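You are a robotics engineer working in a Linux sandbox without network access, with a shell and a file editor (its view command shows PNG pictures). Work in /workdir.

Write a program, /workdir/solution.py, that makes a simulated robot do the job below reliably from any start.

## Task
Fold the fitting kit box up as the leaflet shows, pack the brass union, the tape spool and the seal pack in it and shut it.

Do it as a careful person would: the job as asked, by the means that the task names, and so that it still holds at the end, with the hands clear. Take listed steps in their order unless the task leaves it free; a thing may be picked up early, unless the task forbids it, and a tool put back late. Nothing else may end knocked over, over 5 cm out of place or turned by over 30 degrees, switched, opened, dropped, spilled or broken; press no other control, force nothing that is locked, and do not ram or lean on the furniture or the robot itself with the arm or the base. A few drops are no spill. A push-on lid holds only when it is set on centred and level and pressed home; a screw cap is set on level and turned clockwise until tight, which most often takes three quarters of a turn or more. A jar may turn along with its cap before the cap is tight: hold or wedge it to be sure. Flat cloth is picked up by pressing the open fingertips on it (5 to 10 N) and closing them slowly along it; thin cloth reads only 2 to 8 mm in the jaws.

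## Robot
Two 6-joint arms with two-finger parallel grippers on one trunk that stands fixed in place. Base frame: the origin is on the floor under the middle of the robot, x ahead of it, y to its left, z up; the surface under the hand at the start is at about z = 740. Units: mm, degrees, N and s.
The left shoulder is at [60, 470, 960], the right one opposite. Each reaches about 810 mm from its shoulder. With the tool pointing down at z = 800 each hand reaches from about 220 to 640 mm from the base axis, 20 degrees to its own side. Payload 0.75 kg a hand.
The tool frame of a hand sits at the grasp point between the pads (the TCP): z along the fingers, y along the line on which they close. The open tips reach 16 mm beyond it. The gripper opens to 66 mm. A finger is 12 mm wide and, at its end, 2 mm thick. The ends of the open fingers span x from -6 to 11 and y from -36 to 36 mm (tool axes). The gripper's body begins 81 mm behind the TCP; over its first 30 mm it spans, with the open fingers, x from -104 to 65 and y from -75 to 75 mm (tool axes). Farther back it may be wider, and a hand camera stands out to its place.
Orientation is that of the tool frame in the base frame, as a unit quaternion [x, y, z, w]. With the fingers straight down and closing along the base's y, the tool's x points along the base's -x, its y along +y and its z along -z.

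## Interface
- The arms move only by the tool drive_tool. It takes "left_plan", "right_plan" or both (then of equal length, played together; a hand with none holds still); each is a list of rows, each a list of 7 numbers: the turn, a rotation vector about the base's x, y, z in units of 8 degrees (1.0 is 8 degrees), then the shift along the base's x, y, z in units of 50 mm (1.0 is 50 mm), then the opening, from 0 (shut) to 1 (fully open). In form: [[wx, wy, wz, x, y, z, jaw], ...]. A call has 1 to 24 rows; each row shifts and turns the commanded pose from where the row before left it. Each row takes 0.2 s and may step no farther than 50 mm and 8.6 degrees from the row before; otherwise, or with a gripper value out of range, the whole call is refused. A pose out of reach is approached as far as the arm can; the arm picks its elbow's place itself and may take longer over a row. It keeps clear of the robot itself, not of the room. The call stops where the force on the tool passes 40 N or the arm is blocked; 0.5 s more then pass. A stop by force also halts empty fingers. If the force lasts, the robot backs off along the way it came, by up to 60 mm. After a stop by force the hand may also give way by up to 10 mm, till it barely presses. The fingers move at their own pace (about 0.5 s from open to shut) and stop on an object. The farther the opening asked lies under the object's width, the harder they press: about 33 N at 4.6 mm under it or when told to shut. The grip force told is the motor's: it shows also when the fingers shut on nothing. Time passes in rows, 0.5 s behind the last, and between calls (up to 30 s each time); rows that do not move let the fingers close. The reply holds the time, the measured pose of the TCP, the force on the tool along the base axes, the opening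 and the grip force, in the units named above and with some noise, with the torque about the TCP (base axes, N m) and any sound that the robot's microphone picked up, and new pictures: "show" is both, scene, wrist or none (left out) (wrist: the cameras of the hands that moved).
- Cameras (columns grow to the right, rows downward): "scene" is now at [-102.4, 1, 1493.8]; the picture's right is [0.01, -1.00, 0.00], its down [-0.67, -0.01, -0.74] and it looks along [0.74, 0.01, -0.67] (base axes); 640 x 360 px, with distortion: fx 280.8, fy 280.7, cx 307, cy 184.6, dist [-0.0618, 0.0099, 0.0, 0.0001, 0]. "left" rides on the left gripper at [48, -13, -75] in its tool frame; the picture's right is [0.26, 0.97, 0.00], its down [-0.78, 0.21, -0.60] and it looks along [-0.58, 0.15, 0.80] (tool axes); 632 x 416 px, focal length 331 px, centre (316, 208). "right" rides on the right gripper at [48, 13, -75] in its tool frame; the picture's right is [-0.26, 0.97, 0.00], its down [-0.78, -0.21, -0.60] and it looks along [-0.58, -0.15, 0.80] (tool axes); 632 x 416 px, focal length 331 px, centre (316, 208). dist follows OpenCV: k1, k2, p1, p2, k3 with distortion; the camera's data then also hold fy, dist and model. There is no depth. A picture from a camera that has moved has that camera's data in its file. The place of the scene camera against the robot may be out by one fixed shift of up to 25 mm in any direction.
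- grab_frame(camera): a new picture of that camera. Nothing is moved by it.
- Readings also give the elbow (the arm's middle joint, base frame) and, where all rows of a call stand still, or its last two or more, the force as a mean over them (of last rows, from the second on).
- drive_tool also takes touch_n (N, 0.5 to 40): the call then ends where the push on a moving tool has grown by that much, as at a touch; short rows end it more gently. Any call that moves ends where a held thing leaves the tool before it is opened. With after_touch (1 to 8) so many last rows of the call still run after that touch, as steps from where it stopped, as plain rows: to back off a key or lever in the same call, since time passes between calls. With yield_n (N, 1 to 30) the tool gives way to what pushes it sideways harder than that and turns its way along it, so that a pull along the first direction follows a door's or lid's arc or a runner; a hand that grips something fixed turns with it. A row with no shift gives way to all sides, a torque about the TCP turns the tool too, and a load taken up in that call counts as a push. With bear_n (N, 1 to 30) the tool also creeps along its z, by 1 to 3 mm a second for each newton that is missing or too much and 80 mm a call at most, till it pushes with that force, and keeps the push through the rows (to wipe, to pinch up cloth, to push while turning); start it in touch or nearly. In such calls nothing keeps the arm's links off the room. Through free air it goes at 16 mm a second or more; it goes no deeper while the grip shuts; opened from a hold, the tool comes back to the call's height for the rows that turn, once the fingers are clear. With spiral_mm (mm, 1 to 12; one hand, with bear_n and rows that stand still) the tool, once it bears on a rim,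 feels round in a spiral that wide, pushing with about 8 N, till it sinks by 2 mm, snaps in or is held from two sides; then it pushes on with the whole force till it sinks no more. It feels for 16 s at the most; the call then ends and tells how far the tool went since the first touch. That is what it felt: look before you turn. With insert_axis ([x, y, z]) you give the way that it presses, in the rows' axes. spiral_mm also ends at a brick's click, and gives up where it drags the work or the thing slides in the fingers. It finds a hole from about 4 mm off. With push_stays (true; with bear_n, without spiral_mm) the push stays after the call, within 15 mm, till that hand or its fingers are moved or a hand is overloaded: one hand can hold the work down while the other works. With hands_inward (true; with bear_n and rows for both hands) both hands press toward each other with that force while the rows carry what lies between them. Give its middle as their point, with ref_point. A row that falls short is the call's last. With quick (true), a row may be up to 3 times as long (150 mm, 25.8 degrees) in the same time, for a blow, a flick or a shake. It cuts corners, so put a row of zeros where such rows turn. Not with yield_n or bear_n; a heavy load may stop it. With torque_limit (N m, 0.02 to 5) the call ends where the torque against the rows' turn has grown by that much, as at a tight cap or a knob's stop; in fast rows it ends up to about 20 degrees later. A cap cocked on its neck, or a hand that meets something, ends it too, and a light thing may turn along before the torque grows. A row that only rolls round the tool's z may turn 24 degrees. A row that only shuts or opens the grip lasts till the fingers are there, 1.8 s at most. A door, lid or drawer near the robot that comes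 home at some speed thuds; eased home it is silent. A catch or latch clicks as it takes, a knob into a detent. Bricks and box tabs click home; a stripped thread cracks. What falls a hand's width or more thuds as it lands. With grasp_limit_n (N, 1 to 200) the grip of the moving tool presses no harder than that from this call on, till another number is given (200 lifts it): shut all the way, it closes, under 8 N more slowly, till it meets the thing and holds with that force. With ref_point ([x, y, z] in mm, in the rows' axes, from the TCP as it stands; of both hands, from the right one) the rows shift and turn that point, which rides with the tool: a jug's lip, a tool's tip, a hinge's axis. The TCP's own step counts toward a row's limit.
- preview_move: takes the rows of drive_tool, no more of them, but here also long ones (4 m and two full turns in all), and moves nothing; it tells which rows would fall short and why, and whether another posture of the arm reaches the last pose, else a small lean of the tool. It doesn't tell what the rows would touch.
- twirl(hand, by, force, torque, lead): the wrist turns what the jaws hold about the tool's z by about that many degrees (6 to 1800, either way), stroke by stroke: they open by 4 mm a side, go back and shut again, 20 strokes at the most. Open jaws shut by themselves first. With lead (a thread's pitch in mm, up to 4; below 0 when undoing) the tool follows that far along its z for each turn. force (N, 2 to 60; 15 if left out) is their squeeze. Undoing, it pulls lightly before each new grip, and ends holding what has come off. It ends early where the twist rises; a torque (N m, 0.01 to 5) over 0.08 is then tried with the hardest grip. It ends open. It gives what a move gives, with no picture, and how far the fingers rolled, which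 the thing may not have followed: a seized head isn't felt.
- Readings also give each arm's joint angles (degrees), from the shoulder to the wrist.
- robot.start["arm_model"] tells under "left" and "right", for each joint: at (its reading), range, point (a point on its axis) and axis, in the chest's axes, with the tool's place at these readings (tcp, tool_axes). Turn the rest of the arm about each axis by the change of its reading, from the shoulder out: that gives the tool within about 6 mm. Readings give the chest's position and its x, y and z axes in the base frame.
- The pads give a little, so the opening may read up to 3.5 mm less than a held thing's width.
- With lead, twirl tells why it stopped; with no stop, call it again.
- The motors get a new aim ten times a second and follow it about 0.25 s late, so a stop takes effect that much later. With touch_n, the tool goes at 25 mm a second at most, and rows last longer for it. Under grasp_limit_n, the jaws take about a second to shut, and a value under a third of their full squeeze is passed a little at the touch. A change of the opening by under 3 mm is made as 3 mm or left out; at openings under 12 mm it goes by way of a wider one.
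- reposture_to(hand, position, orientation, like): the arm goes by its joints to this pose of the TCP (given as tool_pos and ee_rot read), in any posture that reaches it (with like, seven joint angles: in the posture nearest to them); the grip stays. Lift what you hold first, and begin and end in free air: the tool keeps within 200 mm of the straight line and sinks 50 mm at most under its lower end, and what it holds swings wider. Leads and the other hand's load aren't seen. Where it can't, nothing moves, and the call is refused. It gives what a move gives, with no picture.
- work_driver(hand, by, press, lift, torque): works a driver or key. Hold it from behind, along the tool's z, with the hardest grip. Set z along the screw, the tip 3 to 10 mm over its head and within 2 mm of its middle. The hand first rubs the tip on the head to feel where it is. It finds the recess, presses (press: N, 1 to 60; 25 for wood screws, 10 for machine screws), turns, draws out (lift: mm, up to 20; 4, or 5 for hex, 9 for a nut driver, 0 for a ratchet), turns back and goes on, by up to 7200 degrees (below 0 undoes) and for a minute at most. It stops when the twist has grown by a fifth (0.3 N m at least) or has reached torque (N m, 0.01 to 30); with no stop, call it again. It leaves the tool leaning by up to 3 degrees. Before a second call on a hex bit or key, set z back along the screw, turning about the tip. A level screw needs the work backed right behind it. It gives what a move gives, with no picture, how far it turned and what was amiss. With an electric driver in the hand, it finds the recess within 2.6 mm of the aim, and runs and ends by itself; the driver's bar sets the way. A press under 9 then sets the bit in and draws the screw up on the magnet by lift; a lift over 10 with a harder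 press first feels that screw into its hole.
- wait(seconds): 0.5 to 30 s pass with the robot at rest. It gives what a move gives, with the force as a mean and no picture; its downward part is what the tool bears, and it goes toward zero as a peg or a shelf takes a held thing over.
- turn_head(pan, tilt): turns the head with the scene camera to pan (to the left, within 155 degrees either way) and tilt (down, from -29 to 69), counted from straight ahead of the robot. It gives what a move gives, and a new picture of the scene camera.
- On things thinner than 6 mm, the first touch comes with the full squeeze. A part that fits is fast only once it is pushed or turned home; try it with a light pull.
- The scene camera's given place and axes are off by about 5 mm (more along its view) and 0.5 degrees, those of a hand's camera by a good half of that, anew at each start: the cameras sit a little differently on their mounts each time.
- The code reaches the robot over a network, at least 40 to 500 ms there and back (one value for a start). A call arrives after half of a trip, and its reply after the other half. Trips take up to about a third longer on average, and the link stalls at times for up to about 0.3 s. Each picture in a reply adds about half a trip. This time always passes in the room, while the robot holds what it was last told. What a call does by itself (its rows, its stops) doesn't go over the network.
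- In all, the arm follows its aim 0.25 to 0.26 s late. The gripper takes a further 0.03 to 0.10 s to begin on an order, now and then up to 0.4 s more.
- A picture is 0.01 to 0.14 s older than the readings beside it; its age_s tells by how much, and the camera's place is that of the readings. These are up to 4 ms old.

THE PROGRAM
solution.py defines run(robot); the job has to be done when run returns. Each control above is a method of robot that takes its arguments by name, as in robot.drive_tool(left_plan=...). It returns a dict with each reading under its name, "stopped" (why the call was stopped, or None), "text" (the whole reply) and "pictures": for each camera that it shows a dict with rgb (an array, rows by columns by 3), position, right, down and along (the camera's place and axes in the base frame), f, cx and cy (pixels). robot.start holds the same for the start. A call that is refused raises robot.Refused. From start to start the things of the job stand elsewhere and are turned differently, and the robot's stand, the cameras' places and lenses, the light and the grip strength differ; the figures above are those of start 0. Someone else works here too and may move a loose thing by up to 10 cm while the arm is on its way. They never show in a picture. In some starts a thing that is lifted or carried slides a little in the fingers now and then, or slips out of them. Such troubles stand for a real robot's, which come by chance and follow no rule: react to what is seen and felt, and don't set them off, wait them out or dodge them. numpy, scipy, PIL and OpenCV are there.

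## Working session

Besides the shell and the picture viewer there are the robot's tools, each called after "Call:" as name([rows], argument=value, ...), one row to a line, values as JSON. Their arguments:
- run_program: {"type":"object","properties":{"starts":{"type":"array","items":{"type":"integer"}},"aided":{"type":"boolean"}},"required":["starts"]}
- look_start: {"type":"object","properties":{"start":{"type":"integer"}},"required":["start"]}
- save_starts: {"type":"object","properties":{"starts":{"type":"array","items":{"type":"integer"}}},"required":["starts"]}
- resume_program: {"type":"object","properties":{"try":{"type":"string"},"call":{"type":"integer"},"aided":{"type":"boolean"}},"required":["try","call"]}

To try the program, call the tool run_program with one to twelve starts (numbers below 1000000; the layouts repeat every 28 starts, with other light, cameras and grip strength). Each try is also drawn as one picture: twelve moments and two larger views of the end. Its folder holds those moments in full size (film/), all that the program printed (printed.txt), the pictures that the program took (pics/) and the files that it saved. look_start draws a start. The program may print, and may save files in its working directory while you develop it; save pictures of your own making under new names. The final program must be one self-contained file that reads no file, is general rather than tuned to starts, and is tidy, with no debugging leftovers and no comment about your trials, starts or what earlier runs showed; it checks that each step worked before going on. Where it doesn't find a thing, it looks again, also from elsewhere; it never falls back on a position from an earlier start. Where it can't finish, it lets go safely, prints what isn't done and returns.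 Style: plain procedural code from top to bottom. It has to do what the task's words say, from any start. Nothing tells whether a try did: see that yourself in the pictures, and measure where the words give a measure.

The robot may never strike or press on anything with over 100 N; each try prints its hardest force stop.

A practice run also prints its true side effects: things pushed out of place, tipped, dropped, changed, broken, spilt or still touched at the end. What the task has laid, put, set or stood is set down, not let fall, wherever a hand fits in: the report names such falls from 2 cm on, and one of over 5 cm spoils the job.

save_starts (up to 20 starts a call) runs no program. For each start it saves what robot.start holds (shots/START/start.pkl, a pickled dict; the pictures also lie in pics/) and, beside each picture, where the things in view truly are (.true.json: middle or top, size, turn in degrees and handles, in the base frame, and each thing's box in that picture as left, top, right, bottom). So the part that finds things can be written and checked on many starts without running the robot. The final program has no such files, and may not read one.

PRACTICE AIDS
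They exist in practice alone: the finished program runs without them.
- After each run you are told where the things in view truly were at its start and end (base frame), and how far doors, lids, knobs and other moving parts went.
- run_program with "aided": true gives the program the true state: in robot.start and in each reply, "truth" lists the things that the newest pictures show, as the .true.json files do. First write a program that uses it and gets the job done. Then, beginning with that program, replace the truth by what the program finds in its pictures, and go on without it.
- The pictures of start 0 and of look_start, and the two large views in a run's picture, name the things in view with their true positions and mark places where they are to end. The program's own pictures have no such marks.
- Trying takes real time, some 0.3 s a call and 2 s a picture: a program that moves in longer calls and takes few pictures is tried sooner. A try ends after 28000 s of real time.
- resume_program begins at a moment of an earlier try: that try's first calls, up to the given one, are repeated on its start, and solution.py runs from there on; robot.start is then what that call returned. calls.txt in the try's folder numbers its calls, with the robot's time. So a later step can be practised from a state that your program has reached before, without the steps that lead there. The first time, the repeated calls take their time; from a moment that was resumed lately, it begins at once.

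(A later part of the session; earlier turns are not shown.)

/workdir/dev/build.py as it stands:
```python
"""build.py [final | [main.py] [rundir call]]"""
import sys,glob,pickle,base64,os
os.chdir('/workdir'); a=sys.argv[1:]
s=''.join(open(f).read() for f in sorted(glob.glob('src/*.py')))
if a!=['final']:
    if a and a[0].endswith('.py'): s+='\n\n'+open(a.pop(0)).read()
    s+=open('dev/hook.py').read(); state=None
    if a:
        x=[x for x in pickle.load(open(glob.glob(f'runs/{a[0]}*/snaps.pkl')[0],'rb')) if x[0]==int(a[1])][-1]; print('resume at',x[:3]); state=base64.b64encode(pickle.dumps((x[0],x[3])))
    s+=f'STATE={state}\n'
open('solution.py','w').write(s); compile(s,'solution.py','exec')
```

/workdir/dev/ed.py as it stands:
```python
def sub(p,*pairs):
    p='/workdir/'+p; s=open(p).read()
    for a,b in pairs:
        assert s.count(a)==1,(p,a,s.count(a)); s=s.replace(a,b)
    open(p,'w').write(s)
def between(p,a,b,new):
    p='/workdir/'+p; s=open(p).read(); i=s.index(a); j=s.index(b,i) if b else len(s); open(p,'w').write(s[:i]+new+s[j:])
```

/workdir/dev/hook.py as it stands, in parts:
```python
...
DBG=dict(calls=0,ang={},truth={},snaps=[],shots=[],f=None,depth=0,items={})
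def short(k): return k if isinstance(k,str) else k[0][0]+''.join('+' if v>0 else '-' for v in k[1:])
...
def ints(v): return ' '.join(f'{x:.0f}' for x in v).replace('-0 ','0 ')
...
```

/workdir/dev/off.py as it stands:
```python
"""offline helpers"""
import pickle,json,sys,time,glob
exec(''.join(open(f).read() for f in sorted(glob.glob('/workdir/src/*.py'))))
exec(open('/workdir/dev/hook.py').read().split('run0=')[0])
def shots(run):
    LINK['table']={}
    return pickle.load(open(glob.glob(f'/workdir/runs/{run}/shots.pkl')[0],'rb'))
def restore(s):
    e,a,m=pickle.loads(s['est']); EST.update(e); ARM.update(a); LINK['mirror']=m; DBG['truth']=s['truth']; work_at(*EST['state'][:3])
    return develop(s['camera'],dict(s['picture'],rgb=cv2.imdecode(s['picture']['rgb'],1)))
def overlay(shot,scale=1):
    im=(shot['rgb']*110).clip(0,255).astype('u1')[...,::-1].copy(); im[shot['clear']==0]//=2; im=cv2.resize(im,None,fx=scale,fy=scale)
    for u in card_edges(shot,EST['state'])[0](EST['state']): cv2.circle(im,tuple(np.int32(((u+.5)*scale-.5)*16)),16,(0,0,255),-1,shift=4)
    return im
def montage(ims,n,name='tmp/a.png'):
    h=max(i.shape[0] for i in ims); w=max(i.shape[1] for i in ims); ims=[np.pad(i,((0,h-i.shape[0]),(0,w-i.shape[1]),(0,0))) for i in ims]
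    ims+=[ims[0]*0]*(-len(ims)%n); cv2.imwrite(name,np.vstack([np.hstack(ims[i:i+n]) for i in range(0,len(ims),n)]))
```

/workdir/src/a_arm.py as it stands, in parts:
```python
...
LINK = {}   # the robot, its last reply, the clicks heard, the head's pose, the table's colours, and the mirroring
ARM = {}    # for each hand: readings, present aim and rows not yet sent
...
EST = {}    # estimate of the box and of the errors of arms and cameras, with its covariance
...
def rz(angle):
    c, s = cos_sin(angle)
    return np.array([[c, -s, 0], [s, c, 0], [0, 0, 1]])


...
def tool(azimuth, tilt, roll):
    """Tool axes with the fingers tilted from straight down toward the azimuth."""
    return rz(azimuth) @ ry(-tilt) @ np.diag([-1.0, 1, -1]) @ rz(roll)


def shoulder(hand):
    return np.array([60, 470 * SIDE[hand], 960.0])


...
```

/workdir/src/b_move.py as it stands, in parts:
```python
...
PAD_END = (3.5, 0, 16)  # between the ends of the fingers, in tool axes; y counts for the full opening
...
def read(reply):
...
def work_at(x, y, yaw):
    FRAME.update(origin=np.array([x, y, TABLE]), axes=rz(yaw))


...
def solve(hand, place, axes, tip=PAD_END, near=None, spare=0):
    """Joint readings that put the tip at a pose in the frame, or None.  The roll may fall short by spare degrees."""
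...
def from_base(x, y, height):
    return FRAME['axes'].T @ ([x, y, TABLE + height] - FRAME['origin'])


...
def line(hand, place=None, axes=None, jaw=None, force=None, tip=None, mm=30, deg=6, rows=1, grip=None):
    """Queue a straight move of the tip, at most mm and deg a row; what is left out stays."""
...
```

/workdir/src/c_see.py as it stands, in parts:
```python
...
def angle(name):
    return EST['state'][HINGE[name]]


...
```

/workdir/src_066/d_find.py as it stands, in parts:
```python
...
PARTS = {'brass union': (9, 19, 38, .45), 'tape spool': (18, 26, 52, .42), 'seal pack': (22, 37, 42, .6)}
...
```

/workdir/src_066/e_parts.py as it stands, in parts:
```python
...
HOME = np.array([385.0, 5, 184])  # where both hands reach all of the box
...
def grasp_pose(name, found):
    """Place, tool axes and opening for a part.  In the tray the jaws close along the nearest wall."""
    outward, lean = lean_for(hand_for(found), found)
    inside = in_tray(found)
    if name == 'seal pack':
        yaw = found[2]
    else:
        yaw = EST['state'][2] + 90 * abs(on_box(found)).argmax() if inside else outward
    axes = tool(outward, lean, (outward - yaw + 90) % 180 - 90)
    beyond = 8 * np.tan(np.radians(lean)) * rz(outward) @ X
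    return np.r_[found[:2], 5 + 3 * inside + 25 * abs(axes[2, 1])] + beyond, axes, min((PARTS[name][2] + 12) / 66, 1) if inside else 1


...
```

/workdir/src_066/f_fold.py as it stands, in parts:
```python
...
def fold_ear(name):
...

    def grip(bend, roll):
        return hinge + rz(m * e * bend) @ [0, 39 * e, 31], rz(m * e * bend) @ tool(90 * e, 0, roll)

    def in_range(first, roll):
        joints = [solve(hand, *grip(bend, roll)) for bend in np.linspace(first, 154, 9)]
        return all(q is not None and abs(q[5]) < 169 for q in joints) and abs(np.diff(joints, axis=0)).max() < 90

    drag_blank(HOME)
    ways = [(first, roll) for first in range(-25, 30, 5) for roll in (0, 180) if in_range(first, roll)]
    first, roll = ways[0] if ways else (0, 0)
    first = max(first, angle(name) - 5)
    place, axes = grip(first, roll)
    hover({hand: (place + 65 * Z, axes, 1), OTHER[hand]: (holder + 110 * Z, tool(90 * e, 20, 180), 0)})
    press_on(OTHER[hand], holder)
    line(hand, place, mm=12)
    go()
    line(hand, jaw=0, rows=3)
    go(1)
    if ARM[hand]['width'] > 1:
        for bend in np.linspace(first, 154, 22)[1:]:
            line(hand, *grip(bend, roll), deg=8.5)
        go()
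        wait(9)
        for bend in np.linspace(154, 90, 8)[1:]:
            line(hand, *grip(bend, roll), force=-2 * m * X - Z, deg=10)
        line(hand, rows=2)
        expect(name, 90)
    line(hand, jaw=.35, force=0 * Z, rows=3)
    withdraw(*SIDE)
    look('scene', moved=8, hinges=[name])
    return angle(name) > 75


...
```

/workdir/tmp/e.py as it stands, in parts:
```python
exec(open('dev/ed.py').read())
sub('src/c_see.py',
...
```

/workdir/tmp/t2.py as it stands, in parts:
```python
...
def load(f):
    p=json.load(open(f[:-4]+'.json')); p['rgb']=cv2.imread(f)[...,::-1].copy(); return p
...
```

```bash
cd /workdir && cat > tmp/r4.py <<'EOF'
exec(open('dev/off.py').read())
DBG['f']=open('/dev/null','w')
def ways(name,short):
    _,m,e=name; hand='left' if e<0 else 'right'; hinge=np.array([81.5*m,78.1*e,0]); ARM[hand]['tip']=np.array(PAD_END,float)
    inward=(from_base(*shoulder(hand))-hinge)*[1,1,0]; hinge=hinge+short*inward/np.linalg.norm(inward)
    grip=lambda bend,roll:(hinge + rz(m * e * bend) @ [0, 39 * e, 31], rz(m * e * bend) @ tool(90 * e, 0, roll))
    def in_range(first, roll):
        joints = [solve(hand, *grip(bend, roll)) for bend in np.linspace(first, 154, 9)]
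        return all(q is not None and abs(q[5]) < 169 for q in joints) and abs(np.diff(joints, axis=0)).max() < 90
    return next(((first, roll) for first in range(-25, 30, 5) for roll in (0, 180) if in_range(first, roll)),None)
for d in sorted(glob.glob('runs/067_*')+glob.glob('runs/072_*')):
    s=''
    for call,n,a,blob in pickle.load(open(d+'/snaps.pkl','rb')):
        if n!='fold_ear': continue
        G,L,_=pickle.loads(blob); EST.update(G['EST']); ARM.update(G['ARM']); LINK.update(L); work_at(*EST['state'][:3])
        s+=f" | {short(a[0])} [{ints(EST['state'][:3]-HOME)}] {ways(a[0],0)}"+('' if ways(a[0],0)==ways(a[0],5) else f"->{ways(a[0],5)}")
    print(d[14:],s)
EOF
timeout 500 python3 tmp/r4.py
```

```text
31  | e+- [2 4 1] (-15, 0) | e-- [6 5 -0] (-25, 180) | e++ [4 3 0] (-25, 0) | e-+ [7 1 1] (-25, 180)
33  | e+- [5 2 0] (-15, 0) | e-- [8 3 -1] (-25, 180) | e++ [7 2 -1] (-25, 0) | e-+ [7 0 -0] (-25, 180)
34  | e+- [0 7 1] (-15, 0) | e-- [-2 9 1] (-25, 180) | e++ [-8 4 2] (-25, 0) | e-+ [-6 4 4] (-25, 180)
35  | e+- [1 9 1] (-15, 0) | e-- [1 12 -0] (-25, 180) | e++ [-5 -3 2] (-25, 0) | e-+ [-4 -2 2] (-25, 180)
36  | e+- [1 6 2] (-15, 0) | e-- [4 6 1] (-25, 180) | e++ [2 4 1] (-25, 0) | e-+ [5 5 1] (-25, 180)
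37  | e+- [3 5 3] (-10, 0) | e-- [6 5 2] (-25, 180) | e++ [6 5 2] (-25, 0) | e-+ [9 6 3] None->(-25, 180)
39  | e+- [0 4 3] (-10, 0) | e-- [4 6 2] (-25, 180) | e++ [0 2 3] (-25, 0) | e-+ [3 1 5] (-25, 180)
42  | e+- [2 4 1] (-15, 0) | e-- [4 5 -0] (-25, 180) | e++ [4 2 -0] (-25, 0) | e-+ [7 1 2] (-25, 180)
44  | e+- [-2 11 1] (-15, 0) | e-- [3 2 -1] (-25, 180) | e++ [2 -1 -1] (-20, 0) | e-+ [6 3 1] (-25, 180)
45  | e+- [1 4 2] (-10, 0) | e-- [2 6 2] (-25, 180) | e++ [-1 3 2] (-25, 0) | e-+ [2 3 3] (-25, 180)
47  | e+- [1 2 1] (-15, 0) | e-- [1 3 1] (-25, 180) | e++ [0 1 1] (-25, 0) | e-+ [2 0 2] (-25, 180)
53  | e+- [0 3 2] (-10, 0) | e-- [2 6 1] (-25, 180) | e++ [1 5 1] (-25, 0) | e-+ [5 6 2] (-25, 180)
1007  | e+- [3 5 2] (-15, 0) | e-- [5 5 1] (-25, 180) | e++ [5 4 1] (-25, 0) | e-+ [8 4 2] (-25, 180)
1008  | e+- [-1 2 1] (-20, 0) | e-- [2 3 -0] (-25, 180) | e++ [0 1 1] (-25, 0) | e-+ [1 1 2] (-25, 180)
1018  | e+- [2 5 2] (-15, 0) | e-- [3 7 1] (-25, 180) | e++ [2 6 1] (-25, 0) | e-+ [2 5 2] (-25, 180)
2001  | e+- [-4 4 3] (-5, 0) | e-- [1 3 1] (-25, 180) | e++ [-2 1 1] (-25, 0) | e-+ [1 1 2] (-25, 180)
2008  | e+- [3 6 3] (-15, 0) | e-- [4 8 3] (-25, 180) | e++ [3 7 3] (-25, 0) | e-+ [6 8 4] None->(-25, 180) | e-+ [6 5 3] None->(-25, 180) | e-+ [6 4 3] None->(-25, 180) | e-+ [5 3 3] (-25, 180)
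2015  | e+- [-2 4 2] (-15, 0) | e-- [0 4 0] (-25, 180) | e++ [-3 0 1] (-25, 0) | e-+ [-1 -2 2] (-25, 180)
2031  | e+- [-1 4 2] (-15, 0) | e-- [1 5 1] (-25, 180) | e++ [0 3 1] (-25, 0) | e-+ [0 2 2] (-25, 180)
2036  | e+- [0 4 3] (-15, 0) | e-- [2 5 1] (-25, 180) | e++ [1 4 1] (-25, 0) | e-+ [-5 -4 0] (-25, 180)
2037  | e+- [-2 4 2] (-15, 0) | e-- [1 4 0] (-25, 180) | e++ [0 2 0] (-20, 0) | e-+ [1 0 1] (-25, 180)
2048  | e+- [0 4 2] (-10, 0) | e-- [1 5 2] (-25, 180) | e++ [-2 1 2] (-25, 0) | e-+ [-2 -1 2] (-25, 180)
2052  | e+- [1 4 1] (-15, 0) | e-- [1 8 0] (-25, 180) | e++ [-2 6 1] (-25, 0) | e-+ [-1 4 2] (-25, 180)
44  | e+- [-1 8 0] (-15, 0) | e-- [-1 9 -1] (-25, 180) | e++ [-2 9 -1] (-20, 0) | e-+ [0 9 -1] (-25, 180)
```

```bash
cd /workdir && python3 - <<'EOF'
exec(open('dev/ed.py').read())
sub('src/f_fold.py',
("""    def grip(bend, roll):
        return hinge + rz(m * e * bend) @ [0, 39 * e, 31], rz(m * e * bend) @ tool(90 * e, 0, roll)

    def in_range(first, roll):
        joints = [solve(hand, *grip(bend, roll)) for bend in np.linspace(first, 154, 9)]
""","""    def grip(bend):
        return hinge + rz(m * e * bend) @ [0, 39 * e, 31], rz(m * e * bend) @ tool(90 * e, 0, 0 if m > 0 else 180)

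    def wrist_rolls_from(first):
        joints = [solve(hand, *grip(bend)) for bend in np.linspace(first, 60, 5)]
"""),
("""    ways = [(first, roll) for first in range(-25, 30, 5) for roll in (0, 180) if in_range(first, roll)]
    first, roll = ways[0] if ways else (0, 0)
    first = max(first, angle(name) - 5)
    place, axes = grip(first, roll)
""","""    first = max(next(filter(wrist_rolls_from, range(-25, 30, 5)), 0), angle(name) - 5)
    place, axes = grip(first)
"""),
("line(hand, *grip(bend, roll), deg=8.5)","line(hand, *grip(bend), deg=8.5)"),
("line(hand, *grip(bend, roll), force=-2 * m * X - Z, deg=10)","line(hand, *grip(bend), force=-2 * m * X - Z, deg=10)"))
EOF
cat tmp/d1.py; cat dev/dry.py; python3 dev/build.py && timeout 300 python3 dev/dry.py "exec(open('tmp/d1.py').read()); whole_job(HOME); whole_job(HOME+[7,7,3.9])" | tail -30; awk 'length>125{print FILENAME": "FNR": "length}' src/*.py
```

```text
def whole_job(pose):
    globals()['drag_blank']=lambda p:None
    begin(pose); step(fold_side,('side',1),pose); step(fold_side,('side',-1),pose)
    for e in (-1,1):
      for m in (1,-1): step(fold_ear,('ear',m,e))
    D['width']=8; LINK['clicks']=1; step(fold_front); step(raise_back)
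    for m in (1,-1): step(fold_wing,('wing',m)); step(crease_wing,('wing',m))
    step(fold_flap); release_tray(); step(shut_lid); let_go()
"""dry run on an ideal robot: reach, clearance.  dry.py 'python code'"""
exec(open('/workdir/dev/off.py').read())
from scipy.spatial import cKDTree
def boxpts(x,y,z,s=7):
    g=[np.linspace(a,b,max(2,int(abs(b-a)/s)+1)) for a,b in (x,y,z)]; P=np.stack(np.meshgrid(*g,indexing='ij'),-1); m=np.zeros(P.shape[:3],bool)
    m[[0,-1]]=m[:,[0,-1]]=m[:,:,[0,-1]]=True; return P[m]
import functools
@functools.lru_cache(None)
def handpts(side,jaw):
    P=[boxpts((-17,28),(-75,75),(-105,-78)),boxpts((42,68),(-15*side-13,-15*side+13),(-98,-72)),boxpts((-38,16),(-18,18),(-145,-105)),boxpts((-106,-36),(-27,27),(-150,-95)),boxpts((-30,30),(-35,35),(-225,-145))]
    for z in np.arange(16,-78,-5.):
        x=[np.interp(-z,[-16,50,78],v) for v in ([-1.5,-19,-17],[8.5,33,28])]; y=[np.interp(-z,[-16,50,78],v) for v in ([0,3,3],[1.5,23,23])]
        F=boxpts(x,y,(z,z),5)+[0,33*jaw,0]; P+=[F,F*[1,-1,1]]
    return np.vstack(P)
def panelpts():
    P=[]
    for (_,_,_,o),A,t in zip(PANELS.values(),*panel_frames(EST['state'])):
        o=np.float32(o); g=np.mgrid[o[:,0].min():o[:,0].max()+1:6,o[:,1].min():o[:,1].max()+1:6].reshape(2,-1).T
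        g=np.array([p for p in g if cv2.pointPolygonTest(o,tuple(map(float,p)),True)>-.5]); P.append(np.c_[g,np.full(len(g),1.5)]@A.T+t)
    return np.vstack(P)
D=dict(hist={'left':[],'right':[]},cur={},swing=False,low=[],rows=0,fast=False,width=2,reach={},quiet=False)
add_row0,swing0=add_row,swing
def add_row(h,q,jaw,f,g=None): add_row0(h,q,jaw,f,g); D['hist'][h].append((q,jaw,D['swing']))
def swing(*a,**k):
    D['swing']=True
    try: swing0(*a,**k)
    finally: D['swing']=False
def go(settle=0,**k):
    who=caller(); hist,cur=D['hist'],D['cur']; best=low=plat=box=q4=999; reach=0; q1=-99; n=max(map(len,hist.values())); D['rows']+=n+settle+3; far=0
    for h in ARM: cur.setdefault(h,(ARM[h]['aim'],1,0))
    tree=None
    for i in range(n):
        P={}
        for h in ARM:
            mv=i<len(hist[h])
            if mv: cur[h]=hist[h][i]
            q,j,sw=cur[h]; p,M,J,_=chain(h,q); reach=max(reach,np.linalg.norm(J[4]-J[0])); q1=max(q1,q[1]); q4=min(q4,abs(q[4]))
            if D['fast']: continue
            H=handpts(SIDE[h],round(j,1)); P[h]=H@M.T+p; low=min(low,P[h][H[:,2]<-40,2].min()-740); D['low'].append(P[h][P[h][:,2]<772][::7])
            plat=min(plat,np.linalg.norm(np.maximum(P[h][:,[0,2]]-[180,835],0),axis=1).min()); far=max(far,(P[h][:,0]-(P[h][:,2]-740)*.25).max())
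            if sw and mv: tree=tree or cKDTree(panelpts()); box=min(box,tree.query(P[h],distance_upper_bound=40)[0].min())
            P[h]=np.vstack([P[h]]+[J[4]+(J[2]-J[4])*t+d for t in np.linspace(0,1,15) for d in np.vstack([np.eye(3),-np.eye(3)])*28])
        if P: best=min(best,cKDTree(P['left']).query(P['right'],distance_upper_bound=60)[0].min())
    for h in hist: hist[h].clear(); a=ARM[h]; a.update(read=a['aim'],rows=[],width=66*a['jaw'] if a['jaw']>.05 else D['width'])
    w=[f'{k} {v:.0f}' for k,v,bad in (('hands',best,best<25),('low',low,low<10),('platform',plat,plat<15),('reach',reach,reach>592),('q1',q1,q1>66),('q4',q4,q4<12),('box',box,box<15),('far',far,far>560)) if bad]
    if w and not D['quiet']: print('  ',who,*w)
    return 'heard: click, click'
def wait(t): D['rows']+=5*t
def look(*a,**k): work_at(*EST['state'][POSE]); return 0
def begin(pose,**ang):
    st=pickle.load(open('/workdir/shots/13/start.pkl','rb')); start_estimate(); connect(None,st,False); note_mounts(st); D['cur'].clear(); EST['state'][:3]=pose
    for h in SIDE: D['hist'][h].clear()
    q=D['quiet']; D['quiet']=True; park(*SIDE); look(); withdraw(*SIDE); D['quiet']=q
def folded(stage):
    for n in HINGE:
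        k=n if isinstance(n,str) else n[0]; order=dict(side=1,ear=2,front=3,top=3,inner=3,back=4,wing=5,flap=6,lid=9)[k]
        expect(n,dict(back=38,flap=62,wing=94).get(k,90) if order<=stage else 0)
def step(f,*a):
    r=D['rows']; print(f.__name__,a); x=f(*a); print(f'   -> {x} {(D["rows"]-r)/5:.0f}s')
if __name__=='__main__': exec(sys.argv[1])
fold_ear (('ear', 1, 1),)
   -> True 31s
fold_ear (('ear', -1, 1),)
   hover:971 reach 595
   fold_ear:1118 reach 593
   fold_ear:1124 reach 600 q1 68
   withdraw:342 reach 596
   -> True 33s
fold_front ()
   roll_inner_wall:1180 hands 20
   pinch_inner_wall:1188 hands 17
   pinch_inner_wall:1190 hands 18
   pinch_inner_wall:1198 hands 18
   lock_tabs:1207 hands 19
   -> True 70s
raise_back ()
   -> True 34s
fold_wing (('wing', 1),)
   -> True 21s
crease_wing (('wing', 1),)
   -> True 25s
fold_wing (('wing', -1),)
   fold_wing:1356 far 566
   -> True 25s
crease_wing (('wing', -1),)
   -> True 27s
fold_flap ()
   -> True 23s
shut_lid ()
   -> True 42s
src/e_parts.py: 37: 134
```

```bash
cd /workdir && python3 - <<'EOF'
exec(open('dev/ed.py').read())
sub('src/e_parts.py',
("""    return np.r_[found[:2], 5 + 3 * inside + 25 * abs(axes[2, 1])] + beyond, axes, min((PARTS[name][2] + 12) / 66, 1) if inside else 1
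""","""    jaw = min((PARTS[name][2] + 12) / 66, 1) if inside else 1
    return np.r_[found[:2], 5 + 3 * inside + 25 * abs(axes[2, 1])] + beyond, axes, jaw
"""))
EOF
python3 dev/build.py && cp -r src src_073 && df -h /workdir | tail -1
```

```text
/dev/vda        252G  8.5G   73G  11% /
```

Call:
run_program(starts=[2052,2008,2015,2002,2003,2004,2005,2006,2007,2010,2011,2013], aided=true)

```text
start 2052: the program ran to its end; ended at 930 s after 378 calls; force stops 0; side effects: none; picture: runs/073_start2052/film.png
truly, at the start (base frame, mm): fitting kit box middle [484.0, 187.0, 741.0], turned -172.0 degrees; brass union middle [583.0, 369.0, 752.0], turned -75.0 degrees; fitting kit box inside top [484.0, 185.0, 743.0], turned -172.0 degrees; tape spool middle [448.0, 462.0, 749.0], turned 77.0 degrees; seal pack middle [502.0, -245.0, 751.0], turned 122.0 degrees; fitting kit box right front ear middle [363.0, 279.0, 741.0], turned to -0.0 degrees (shut 90.0, open 0.0); fitting kit box inner wall middle [461.0, 350.0, 741.0], turned to -0.0 degrees (shut 90.0, open 0.0); fitting kit box wall top middle [465.0, 322.0, 741.0], turned to -0.0 degrees (shut 90.0, open 0.0); fitting kit box front wall middle [469.0, 293.0, 741.0], turned to -0.0 degrees (shut 90.0, open 0.0); fitting kit box right back ear middle [392.0, 66.0, 741.0], turned to 0.0 degrees (shut 90.0, open 0.0); fitting kit box right lid wing middle [417.0, -37.0, 741.0], turned to 0.0 degrees (shut 90.0, open 0.0); fitting kit box right side middle [378.0, 172.0, 741.0], turned to -0.0 degrees (shut 90.0, open 0.0); fitting kit box back wall middle [499.0, 81.0, 741.0], turned to -0.0 degrees (shut 90.0, open 0.0); fitting kit box left front ear middle [575.0, 308.0, 741.0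], turned to -0.0 degrees (shut 90.0, open 0.0); fitting kit box lid middle [512.0, -21.0, 741.0], turned to 0.0 degrees (shut 90.0, open 0.0); fitting kit box lid flap middle [526.0, -117.0, 741.0], turned to 0.0 degrees (shut 90.0, open 0.0)
truly, at the end (base frame, mm): fitting kit box middle [388.0, 12.0, 741.0], turned -176.0 degrees; brass union middle [356.0, 36.0, 755.0], turned -161.0 degrees; fitting kit box inside top [388.0, 11.0, 743.0], turned -176.0 degrees; tape spool middle [416.0, 46.0, 752.0], turned -9.0 degrees; seal pack middle [362.0, -27.0, 754.0], turned -87.0 degrees; fitting kit box wall top middle [382.0, 91.0, 793.0], turned to 88.4 degrees (shut 90.0, open 0.0); fitting kit box front wall middle [382.0, 94.0, 767.0], turned to 89.4 degrees (shut 90.0, open 0.0); fitting kit box inner wall middle [383.0, 87.0, 768.0], turned to 90.8 degrees (shut 90.0, open 0.0); fitting kit box back wall middle [394.0, -70.0, 767.0], turned to 87.6 degrees (shut 90.0, open 0.0); fitting kit box lid middle [388.0, 5.0, 790.0], turned to 93.9 degrees (shut 90.0, open 0.0); fitting kit box right side middle [307.0, 6.0, 767.0], turned to 89.8 degrees (shut 90.0, open 0.0); fitting kit box left side middle [469.0, 18.0, 767.0], turned to 89.7 degrees (shut 90.0, open 0.0)
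truly, parts that move: fitting kit box right front ear turns from 90 (shut) to 0 (open) degrees: -0 at the start, -56.3 to 153.3 on the way, 89.8 at the end; fitting kit box inner wall turns from 90 (shut) to 0 (open) degrees: -0 at the start, -0.1 to 110.3 on the way, 90.8 at the end; fitting kit box wall top turns from 90 (shut) to 0 (open) degrees: -0 at the start, -0 to 96.9 on the way, 88.4 at the end; fitting kit box front wall turns from 90 (shut) to 0 (open) degrees: -0 at the start, -0.1 to 90.5 on the way, 89.4 at the end; fitting kit box right back ear turns from 90 (shut) to 0 (open) degrees: 0 at the start, -56.3 to 153.8 on the way, 89.5 at the end; fitting kit box right lid wing turns from 90 (shut) to 0 (open) degrees: 0 at the start, 0 to 167.3 on the way, 96.5 at the end; fitting kit box right side turns from 90 (shut) to 0 (open) degrees: -0 at the start, -0 to 154.2 on the way, 89.8 at the end; fitting kit box back wall turns from 90 (shut) to 0 (open) degrees: -0 at the start, -2.7 to 90.5 on the way, 87.6 at the end
The box is folded, packed and shut.

start 2008: the program ran to its end; ended at 743 s after 330 calls; force stops 0; side effects: none; picture: runs/073_start2008/film.png
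truly, at the start (base frame, mm): fitting kit box middle [478.0, 57.0, 741.0], turned -178.0 degrees; brass union middle [471.0, 266.0, 752.0], turned -139.0 degrees; fitting kit box inside top [478.0, 56.0, 743.0], turned -178.0 degrees; tape spool middle [542.0, 311.0, 749.0], turned 1.0 degrees; seal pack middle [643.0, -386.0, 751.0], turned -108.0 degrees; fitting kit box right back ear middle [375.0, -54.0, 741.0], turned to 0.0 degrees (shut 90.0, open 0.0); fitting kit box right lid wing middle [390.0, -159.0, 741.0], turned to 0.0 degrees (shut 90.0, open 0.0); fitting kit box inner wall middle [472.0, 222.0, 741.0], turned to -0.0 degrees (shut 90.0, open 0.0); fitting kit box lid middle [486.0, -152.0, 741.0], turned to 0.0 degrees (shut 90.0, open 0.0); fitting kit box back wall middle [482.0, -50.0, 741.0], turned to -0.0 degrees (shut 90.0, open 0.0); fitting kit box wall top middle [473.0, 193.0, 741.0], turned to -0.0 degrees (shut 90.0, open 0.0); fitting kit box right side middle [371.0, 53.0, 741.0], turned to -0.0 degrees (shut 90.0, open 0.0); fitting kit box front wall middle [474.0, 164.0, 741.0], turned to -0.0 degrees (shut 90.0, open 0.0); fitting kit box lid flap middle [490.0, -249.0, 741.0], turned to 0.0 degrees (shut 90.0, open 0.0); fitting kit box left front ear middle [581.0, 169.0, 741.0], turned to -0.0 degrees (shut 90.0, open 0.0); fitting kit box right front ear middle [367.0, 161.0, 741.0], turned to -0.0 degrees (shut 90.0, open 0.0)
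truly, at the end (base frame, mm): fitting kit box middle [396.0, 16.0, 741.0], turned -177.0 degrees; brass union middle [364.0, 47.0, 755.0], turned 144.0 degrees; fitting kit box inside top [396.0, 14.0, 743.0], turned -177.0 degrees; tape spool middle [425.0, 52.0, 752.0], turned -68.0 degrees; seal pack middle [368.0, -23.0, 754.0], turned -88.0 degrees; fitting kit box wall top middle [392.0, 94.0, 793.0], turned to 88.9 degrees (shut 90.0, open 0.0); fitting kit box front wall middle [392.0, 97.0, 767.0], turned to 89.4 degrees (shut 90.0, open 0.0); fitting kit box inner wall middle [392.0, 90.0, 767.0], turned to 90.3 degrees (shut 90.0, open 0.0); fitting kit box back wall middle [400.0, -67.0, 767.0], turned to 87.7 degrees (shut 90.0, open 0.0); fitting kit box lid middle [396.0, 9.0, 790.0], turned to 94.2 degrees (shut 90.0, open 0.0); fitting kit box right side middle [314.0, 11.0, 767.0], turned to 89.7 degrees (shut 90.0, open 0.0); fitting kit box left side middle [477.0, 20.0, 767.0], turned to 89.7 degrees (shut 90.0, open 0.0)
truly, parts that move: fitting kit box right back ear turns from 90 (shut) to 0 (open) degrees: 0 at the start, -36.2 to 154 on the way, 89.5 at the end; fitting kit box right lid wing turns from 90 (shut) to 0 (open) degrees: 0 at the start, 0 to 158.3 on the way, 93.8 at the end; fitting kit box inner wall turns from 90 (shut) to 0 (open) degrees: -0 at the start, -0 to 110.1 on the way, 90.3 at the end; fitting kit box lid turns from 90 (shut) to 0 (open) degrees: 0 at the start, -1.5 to 94.3 on the way, 94.2 at the end; fitting kit box back wall turns from 90 (shut) to 0 (open) degrees: -0 at the start, -2.6 to 90.5 on the way, 87.7 at the end; fitting kit box wall top turns from 90 (shut) to 0 (open) degrees: -0 at the start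, -0 to 95.4 on the way, 88.9 at the end; fitting kit box right side turns from 90 (shut) to 0 (open) degrees: -0 at the start, -0 to 148.8 on the way, 89.7 at the end; fitting kit box front wall turns from 90 (shut) to 0 (open) degrees: -0 at the start, -0.1 to 90.5 on the way, 89.4 at the end
The box is folded, packed and shut.

start 2015: the program ran to its end; ended at 757 s after 330 calls; force stops 0; side effects: none; picture: runs/073_start2015/film.png
truly, at the start (base frame, mm): fitting kit box middle [437.0, 106.0, 741.0], turned -165.0 degrees; brass union middle [448.0, 377.0, 752.0], turned -83.0 degrees; fitting kit box inside top [437.0, 104.0, 743.0], turned -165.0 degrees; tape spool middle [586.0, 317.0, 749.0], turned 7.0 degrees; seal pack middle [526.0, -326.0, 751.0], turned 179.0 degrees; fitting kit box right back ear middle [361.0, -25.0, 741.0], turned to 0.0 degrees (shut 90.0, open 0.0); fitting kit box right lid wing middle [398.0, -124.0, 741.0], turned to 0.0 degrees (shut 90.0, open 0.0); fitting kit box back wall middle [464.0, 2.0, 741.0], turned to -0.0 degrees (shut 90.0, open 0.0); fitting kit box right side middle [333.0, 78.0, 741.0], turned to -0.0 degrees (shut 90.0, open 0.0); fitting kit box lid middle [490.0, -96.0, 741.0], turned to 0.0 degrees (shut 90.0, open 0.0); fitting kit box lid flap middle [515.0, -190.0, 741.0], turned to 0.0 degrees (shut 90.0, open 0.0); fitting kit box inner wall middle [394.0, 265.0, 741.0], turned to -0.0 degrees (shut 90.0, open 0.0); fitting kit box wall top middle [401.0, 238.0, 741.0], turned to -0.0 degrees (shut 90.0, open 0.0); fitting kit box left lid wing middle [585.0, -74.0, 741.0], turned to 0.0 degrees (shut 90.0, open 0.0); fitting kit box left back ear middle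 [567.0, 30.0, 741.0], turned to 0.0 degrees (shut 90.0, open 0.0); fitting kit box front wall middle [409.0, 210.0, 741.0], turned to -0.0 degrees (shut 90.0, open 0.0)
truly, at the end (base frame, mm): fitting kit box middle [389.0, 10.0, 741.0], turned -179.0 degrees; brass union middle [356.0, 41.0, 755.0], turned -160.0 degrees; fitting kit box inside top [389.0, 9.0, 743.0], turned -179.0 degrees; tape spool middle [418.0, 42.0, 752.0], turned -66.0 degrees; seal pack middle [359.0, -26.0, 754.0], turned -90.0 degrees; fitting kit box wall top middle [387.0, 89.0, 793.0], turned to 89.1 degrees (shut 90.0, open 0.0); fitting kit box front wall middle [387.0, 92.0, 767.0], turned to 89.4 degrees (shut 90.0, open 0.0); fitting kit box inner wall middle [387.0, 85.0, 767.0], turned to 90.1 degrees (shut 90.0, open 0.0); fitting kit box back wall middle [391.0, -72.0, 767.0], turned to 87.7 degrees (shut 90.0, open 0.0); fitting kit box lid middle [389.0, 3.0, 789.0], turned to 94.7 degrees (shut 90.0, open 0.0); fitting kit box right side middle [307.0, 8.0, 767.0], turned to 89.7 degrees (shut 90.0, open 0.0); fitting kit box left side middle [470.0, 12.0, 767.0], turned to 89.7 degrees (shut 90.0, open 0.0)
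truly, parts that move: fitting kit box right back ear turns from 90 (shut) to 0 (open) degrees: 0 at the start, -44.8 to 153 on the way, 89.5 at the end; fitting kit box right lid wing turns from 90 (shut) to 0 (open) degrees: 0 at the start, 0 to 158.3 on the way, 93.8 at the end; fitting kit box back wall turns from 90 (shut) to 0 (open) degrees: -0 at the start, -2.7 to 90.5 on the way, 87.7 at the end; fitting kit box right side turns from 90 (shut) to 0 (open) degrees: -0 at the start, -0 to 151 on the way, 89.7 at the end; fitting kit box lid turns from 90 (shut) to 0 (open) degrees: 0 at the start, -1.4 to 94.8 on the way, 94.7 at the end; fitting kit box lid flap turns from 90 (shut) to 0 (open) degrees: 0 at the start, -11 to 128.5 on the way, 85 at the end; fitting kit box inner wall turns from 90 (shut) to 0 (open) degrees: -0 at the start, -0 to 110.5 on the way, 90.1 at the end; fitting kit box wall top turns from 90 (shut) to 0 (open) degrees: -0 at the start, -0 to 96.7 on the way, 89.1 at the end
The box is folded, packed and shut.

start 2002: the program ran to its end; ended at 755 s after 336 calls; force stops 0; side effects: none; picture: runs/073_start2002/film.png
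truly, at the start (base frame, mm): fitting kit box middle [450.0, -3.0, 741.0], turned 157.0 degrees; brass union middle [643.0, 214.0, 752.0], turned -119.0 degrees; fitting kit box inside top [450.0, -4.0, 743.0], turned 157.0 degrees; tape spool middle [505.0, 273.0, 749.0], turned -129.0 degrees; seal pack middle [468.0, -439.0, 751.0], turned -145.0 degrees; fitting kit box back wall middle [408.0, -101.0, 741.0], turned to -0.0 degrees (shut 90.0, open 0.0); fitting kit box lid middle [368.0, -195.0, 741.0], turned to -0.0 degrees (shut 90.0, open 0.0); fitting kit box left back ear middle [507.0, -143.0, 741.0], turned to 0.0 degrees (shut 90.0, open 0.0); fitting kit box right back ear middle [310.0, -58.0, 741.0], turned to 0.0 degrees (shut 90.0, open 0.0); fitting kit box left lid wing middle [455.0, -236.0, 741.0], turned to 0.0 degrees (shut 90.0, open 0.0); fitting kit box right lid wing middle [278.0, -160.0, 741.0], turned to 0.0 degrees (shut 90.0, open 0.0); fitting kit box right front ear middle [395.0, 138.0, 741.0], turned to -0.0 degrees (shut 90.0, open 0.0); fitting kit box right side middle [352.0, 40.0, 741.0], turned to -0.0 degrees (shut 90.0, open 0.0); fitting kit box lid flap middle [329.0, -284.0, 741.0], turned to 0.0 degrees (shut 90.0, open 0.0); fitting kit box left side middle [549.0, -45.0, 741.0], turned to -0.0 degrees (shut 90.0, open 0.0); fitting kit box front wall middle [493.0, 96.0, 741.0], turned to -0.0 degrees (shut 90.0, open 0.0)
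truly, at the end (base frame, mm): fitting kit box middle [386.0, 11.0, 741.0], turned -178.0 degrees; brass union middle [357.0, 38.0, 755.0], turned 165.0 degrees; fitting kit box inside top [386.0, 9.0, 743.0], turned -178.0 degrees; tape spool middle [414.0, 43.0, 752.0], turned 167.0 degrees; seal pack middle [357.0, -27.0, 754.0], turned -90.0 degrees; fitting kit box wall top middle [383.0, 89.0, 793.0], turned to 87.6 degrees (shut 90.0, open 0.0); fitting kit box front wall middle [383.0, 93.0, 767.0], turned to 89.4 degrees (shut 90.0, open 0.0); fitting kit box inner wall middle [383.0, 86.0, 768.0], turned to 91.6 degrees (shut 90.0, open 0.0); fitting kit box back wall middle [390.0, -72.0, 767.0], turned to 87.7 degrees (shut 90.0, open 0.0); fitting kit box lid middle [387.0, 4.0, 790.0], turned to 93.9 degrees (shut 90.0, open 0.0); fitting kit box right side middle [305.0, 8.0, 767.0], turned to 89.7 degrees (shut 90.0, open 0.0); fitting kit box right lid wing middle [311.0, 4.0, 771.0], turned to 94.2 degrees (shut 90.0, open 0.0); fitting kit box left side middle [468.0, 14.0, 767.0], turned to 89.7 degrees (shut 90.0, open 0.0)
truly, parts that move: fitting kit box back wall turns from 90 (shut) to 0 (open) degrees: -0 at the start, -2.7 to 90.5 on the way, 87.7 at the end; fitting kit box lid turns from 90 (shut) to 0 (open) degrees: -0 at the start, -1.4 to 93.9 on the way, 93.9 at the end; fitting kit box left back ear turns from 90 (shut) to 0 (open) degrees: 0 at the start, -38.9 to 153.7 on the way, 90.3 at the end; fitting kit box right back ear turns from 90 (shut) to 0 (open) degrees: 0 at the start, -32.3 to 153 on the way, 90.1 at the end; fitting kit box left lid wing turns from 90 (shut) to 0 (open) degrees: 0 at the start, 0 to 159.5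 on the way, 91.9 at the end; fitting kit box right lid wing turns from 90 (shut) to 0 (open) degrees: 0 at the start, 0 to 158.9 on the way, 94.2 at the end; fitting kit box right front ear turns from 90 (shut) to 0 (open) degrees: -0 at the start, -32.4 to 153.8 on the way, 89.6 at the end; fitting kit box right side turns from 90 (shut) to 0 (open) degrees: -0 at the start, -0 to 147.9 on the way, 89.7 at the end
The box is folded, packed and shut.

start 2003: the program ran to its end; ended at 739 s after 328 calls; force stops 0; side effects: none; picture: runs/073_start2003/film.png
truly, at the start (base frame, mm): fitting kit box middle [401.0, 95.0, 741.0], turned 160.0 degrees; brass union middle [613.0, 299.0, 752.0], turned 163.0 degrees; fitting kit box inside top [401.0, 94.0, 743.0], turned 160.0 degrees; tape spool middle [445.0, 389.0, 749.0], turned -78.0 degrees; seal pack middle [396.0, -283.0, 751.0], turned 156.0 degrees; fitting kit box inner wall middle [458.0, 250.0, 741.0], turned to -0.0 degrees (shut 90.0, open 0.0); fitting kit box wall top middle [448.0, 223.0, 741.0], turned to -0.0 degrees (shut 90.0, open 0.0); fitting kit box front wall middle [438.0, 196.0, 741.0], turned to -0.0 degrees (shut 90.0, open 0.0); fitting kit box back wall middle [365.0, -6.0, 741.0], turned to -0.0 degrees (shut 90.0, open 0.0); fitting kit box right front ear middle [338.0, 233.0, 741.0], turned to -0.0 degrees (shut 90.0, open 0.0); fitting kit box lid middle [330.0, -101.0, 741.0], turned to 0.0 degrees (shut 90.0, open 0.0); fitting kit box right back ear middle [264.0, 32.0, 741.0], turned to 0.0 degrees (shut 90.0, open 0.0); fitting kit box left back ear middle [465.0, -42.0, 741.0], turned to 0.0 degrees (shut 90.0, open 0.0); fitting kit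 box right lid wing middle [238.0, -71.0, 741.0], turned to 0.0 degrees (shut 90.0, open 0.0); fitting kit box left lid wing middle [419.0, -138.0, 741.0], turned to 0.0 degrees (shut 90.0, open 0.0); fitting kit box left front ear middle [539.0, 159.0, 741.0], turned to -0.0 degrees (shut 90.0, open 0.0)
truly, at the end (base frame, mm): fitting kit box middle [394.0, 10.0, 741.0], turned -179.0 degrees; brass union middle [362.0, 42.0, 755.0], turned 92.0 degrees; fitting kit box inside top [394.0, 8.0, 743.0], turned -179.0 degrees; tape spool middle [423.0, 39.0, 752.0], turned -156.0 degrees; seal pack middle [364.0, -26.0, 754.0], turned -89.0 degrees; fitting kit box wall top middle [392.0, 88.0, 793.0], turned to 88.3 degrees (shut 90.0, open 0.0); fitting kit box front wall middle [392.0, 92.0, 767.0], turned to 89.4 degrees (shut 90.0, open 0.0); fitting kit box inner wall middle [392.0, 85.0, 768.0], turned to 90.9 degrees (shut 90.0, open 0.0); fitting kit box back wall middle [395.0, -73.0, 767.0], turned to 87.7 degrees (shut 90.0, open 0.0); fitting kit box lid middle [394.0, 3.0, 789.0], turned to 94.8 degrees (shut 90.0, open 0.0); fitting kit box right side middle [312.0, 8.0, 767.0], turned to 89.7 degrees (shut 90.0, open 0.0); fitting kit box right lid wing middle [318.0, 4.0, 769.0], turned to 93.4 degrees (shut 90.0, open 0.0); fitting kit box left side middle [475.0, 11.0, 767.0], turned to 89.7 degrees (shut 90.0, open 0.0)
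truly, parts that move: fitting kit box inner wall turns from 90 (shut) to 0 (open) degrees: -0 at the start, -0 to 109.6 on the way, 90.9 at the end; fitting kit box wall top turns from 90 (shut) to 0 (open) degrees: -0 at the start, -0 to 92.3 on the way, 88.3 at the end; fitting kit box front wall turns from 90 (shut) to 0 (open) degrees: -0 at the start, -0.1 to 90.5 on the way, 89.4 at the end; fitting kit box back wall turns from 90 (shut) to 0 (open) degrees: -0 at the start, -2.8 to 90.5 on the way, 87.7 at the end; fitting kit box right front ear turns from 90 (shut) to 0 (open) degrees: -0 at the start, -38.4 to 153.6 on the way, 89.6 at the end; fitting kit box lid turns from 90 (shut) to 0 (open) degrees: 0 at the start, -2.5 to 94.8 on the way, 94.8 at the end; fitting kit box right back ear turns from 90 (shut) to 0 (open) degrees: 0 at the start, -38.4 to 153.4 on the way, 89.6 at the end; fitting kit box left back ear turns from 90 (shut) to 0 (open) degrees: 0 at the start, -32.4 to 153.8 on the way, 89.6 at the end
The box is folded, packed and shut.

start 2004: the program ran to its end; ended at 743 s after 322 calls; force stops 0; side effects: none; picture: runs/073_start2004/film.png
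truly, at the start (base frame, mm): fitting kit box middle [375.0, 116.0, 741.0], turned 159.0 degrees; brass union middle [532.0, 298.0, 752.0], turned 163.0 degrees; fitting kit box inside top [374.0, 115.0, 743.0], turned 159.0 degrees; tape spool middle [363.0, 409.0, 749.0], turned 139.0 degrees; seal pack middle [397.0, -334.0, 751.0], turned 42.0 degrees; fitting kit box lid middle [298.0, -78.0, 741.0], turned to 0.0 degrees (shut 90.0, open 0.0); fitting kit box back wall middle [335.0, 16.0, 741.0], turned to -0.0 degrees (shut 90.0, open 0.0); fitting kit box left lid wing middle [387.0, -117.0, 741.0], turned to 0.0 degrees (shut 90.0, open 0.0); fitting kit box left back ear middle [435.0, -22.0, 741.0], turned to 0.0 degrees (shut 90.0, open 0.0); fitting kit box inner wall middle [435.0, 270.0, 741.0], turned to 0.0 degrees (shut 90.0, open 0.0); fitting kit box wall top middle [424.0, 243.0, 741.0], turned to -0.0 degrees (shut 90.0, open 0.0); fitting kit box right front ear middle [314.0, 256.0, 741.0], turned to -0.0 degrees (shut 90.0, open 0.0); fitting kit box front wall middle [414.0, 216.0, 741.0], turned to -0.0 degrees (shut 90.0, open 0.0); fitting kit box right lid wing middle [207.0, -46.0, 741.0], turned to 0.0 degrees (shut 90.0, open 0.0); fitting kit box lid flap middle [263.0, -169.0, 741.0], turned to 0.0 degrees (shut 90.0, open 0.0); fitting kit box right back ear middle [236.0, 56.0, 741.0], turned to 0.0 degrees (shut 90.0, open 0.0)
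truly, at the end (base frame, mm): fitting kit box middle [389.0, 13.0, 741.0], turned -179.0 degrees; brass union middle [356.0, 40.0, 755.0], turned 95.0 degrees; fitting kit box inside top [389.0, 11.0, 743.0], turned -179.0 degrees; tape spool middle [418.0, 45.0, 752.0], turned 63.0 degrees; seal pack middle [359.0, -24.0, 754.0], turned 91.0 degrees; fitting kit box wall top middle [387.0, 91.0, 793.0], turned to 87.2 degrees (shut 90.0, open 0.0); fitting kit box front wall middle [387.0, 95.0, 767.0], turned to 89.4 degrees (shut 90.0, open 0.0); fitting kit box inner wall middle [387.0, 88.0, 768.0], turned to 92.0 degrees (shut 90.0, open 0.0); fitting kit box back wall middle [391.0, -70.0, 767.0], turned to 87.7 degrees (shut 90.0, open 0.0); fitting kit box lid middle [389.0, 6.0, 790.0], turned to 94.3 degrees (shut 90.0, open 0.0); fitting kit box right side middle [307.0, 11.0, 767.0], turned to 89.7 degrees (shut 90.0, open 0.0); fitting kit box left side middle [470.0, 15.0, 767.0], turned to 89.7 degrees (shut 90.0, open 0.0); box leaflet middle [752.0, 129.0, 873.0], turned -98.0 degrees
truly, parts that move: fitting kit box lid turns from 90 (shut) to 0 (open) degrees: 0 at the start, -1.4 to 94.3 on the way, 94.3 at the end; fitting kit box back wall turns from 90 (shut) to 0 (open) degrees: -0 at the start, -2.7 to 90.5 on the way, 87.7 at the end; fitting kit box left lid wing turns from 90 (shut) to 0 (open) degrees: 0 at the start, 0 to 154.5 on the way, 90.7 at the end; fitting kit box left back ear turns from 90 (shut) to 0 (open) degrees: 0 at the start, -32.2 to 153.3 on the way, 90.1 at the end; fitting kit box inner wall turns from 90 (shut) to 0 (open) degrees: 0 at the start, 0 to 111.1 on the way, 92 at the end; fitting kit box wall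 top turns from 90 (shut) to 0 (open) degrees: -0 at the start, -0 to 92.6 on the way, 87.2 at the end; fitting kit box right front ear turns from 90 (shut) to 0 (open) degrees: -0 at the start, -35.3 to 154.1 on the way, 89.6 at the end; fitting kit box front wall turns from 90 (shut) to 0 (open) degrees: -0 at the start, -0.1 to 90.5 on the way, 89.4 at the end
The box is folded, packed and shut.

start 2005: the program ran to its end; ended at 802 s after 355 calls; force stops 0; side effects: none; picture: runs/073_start2005/film.png
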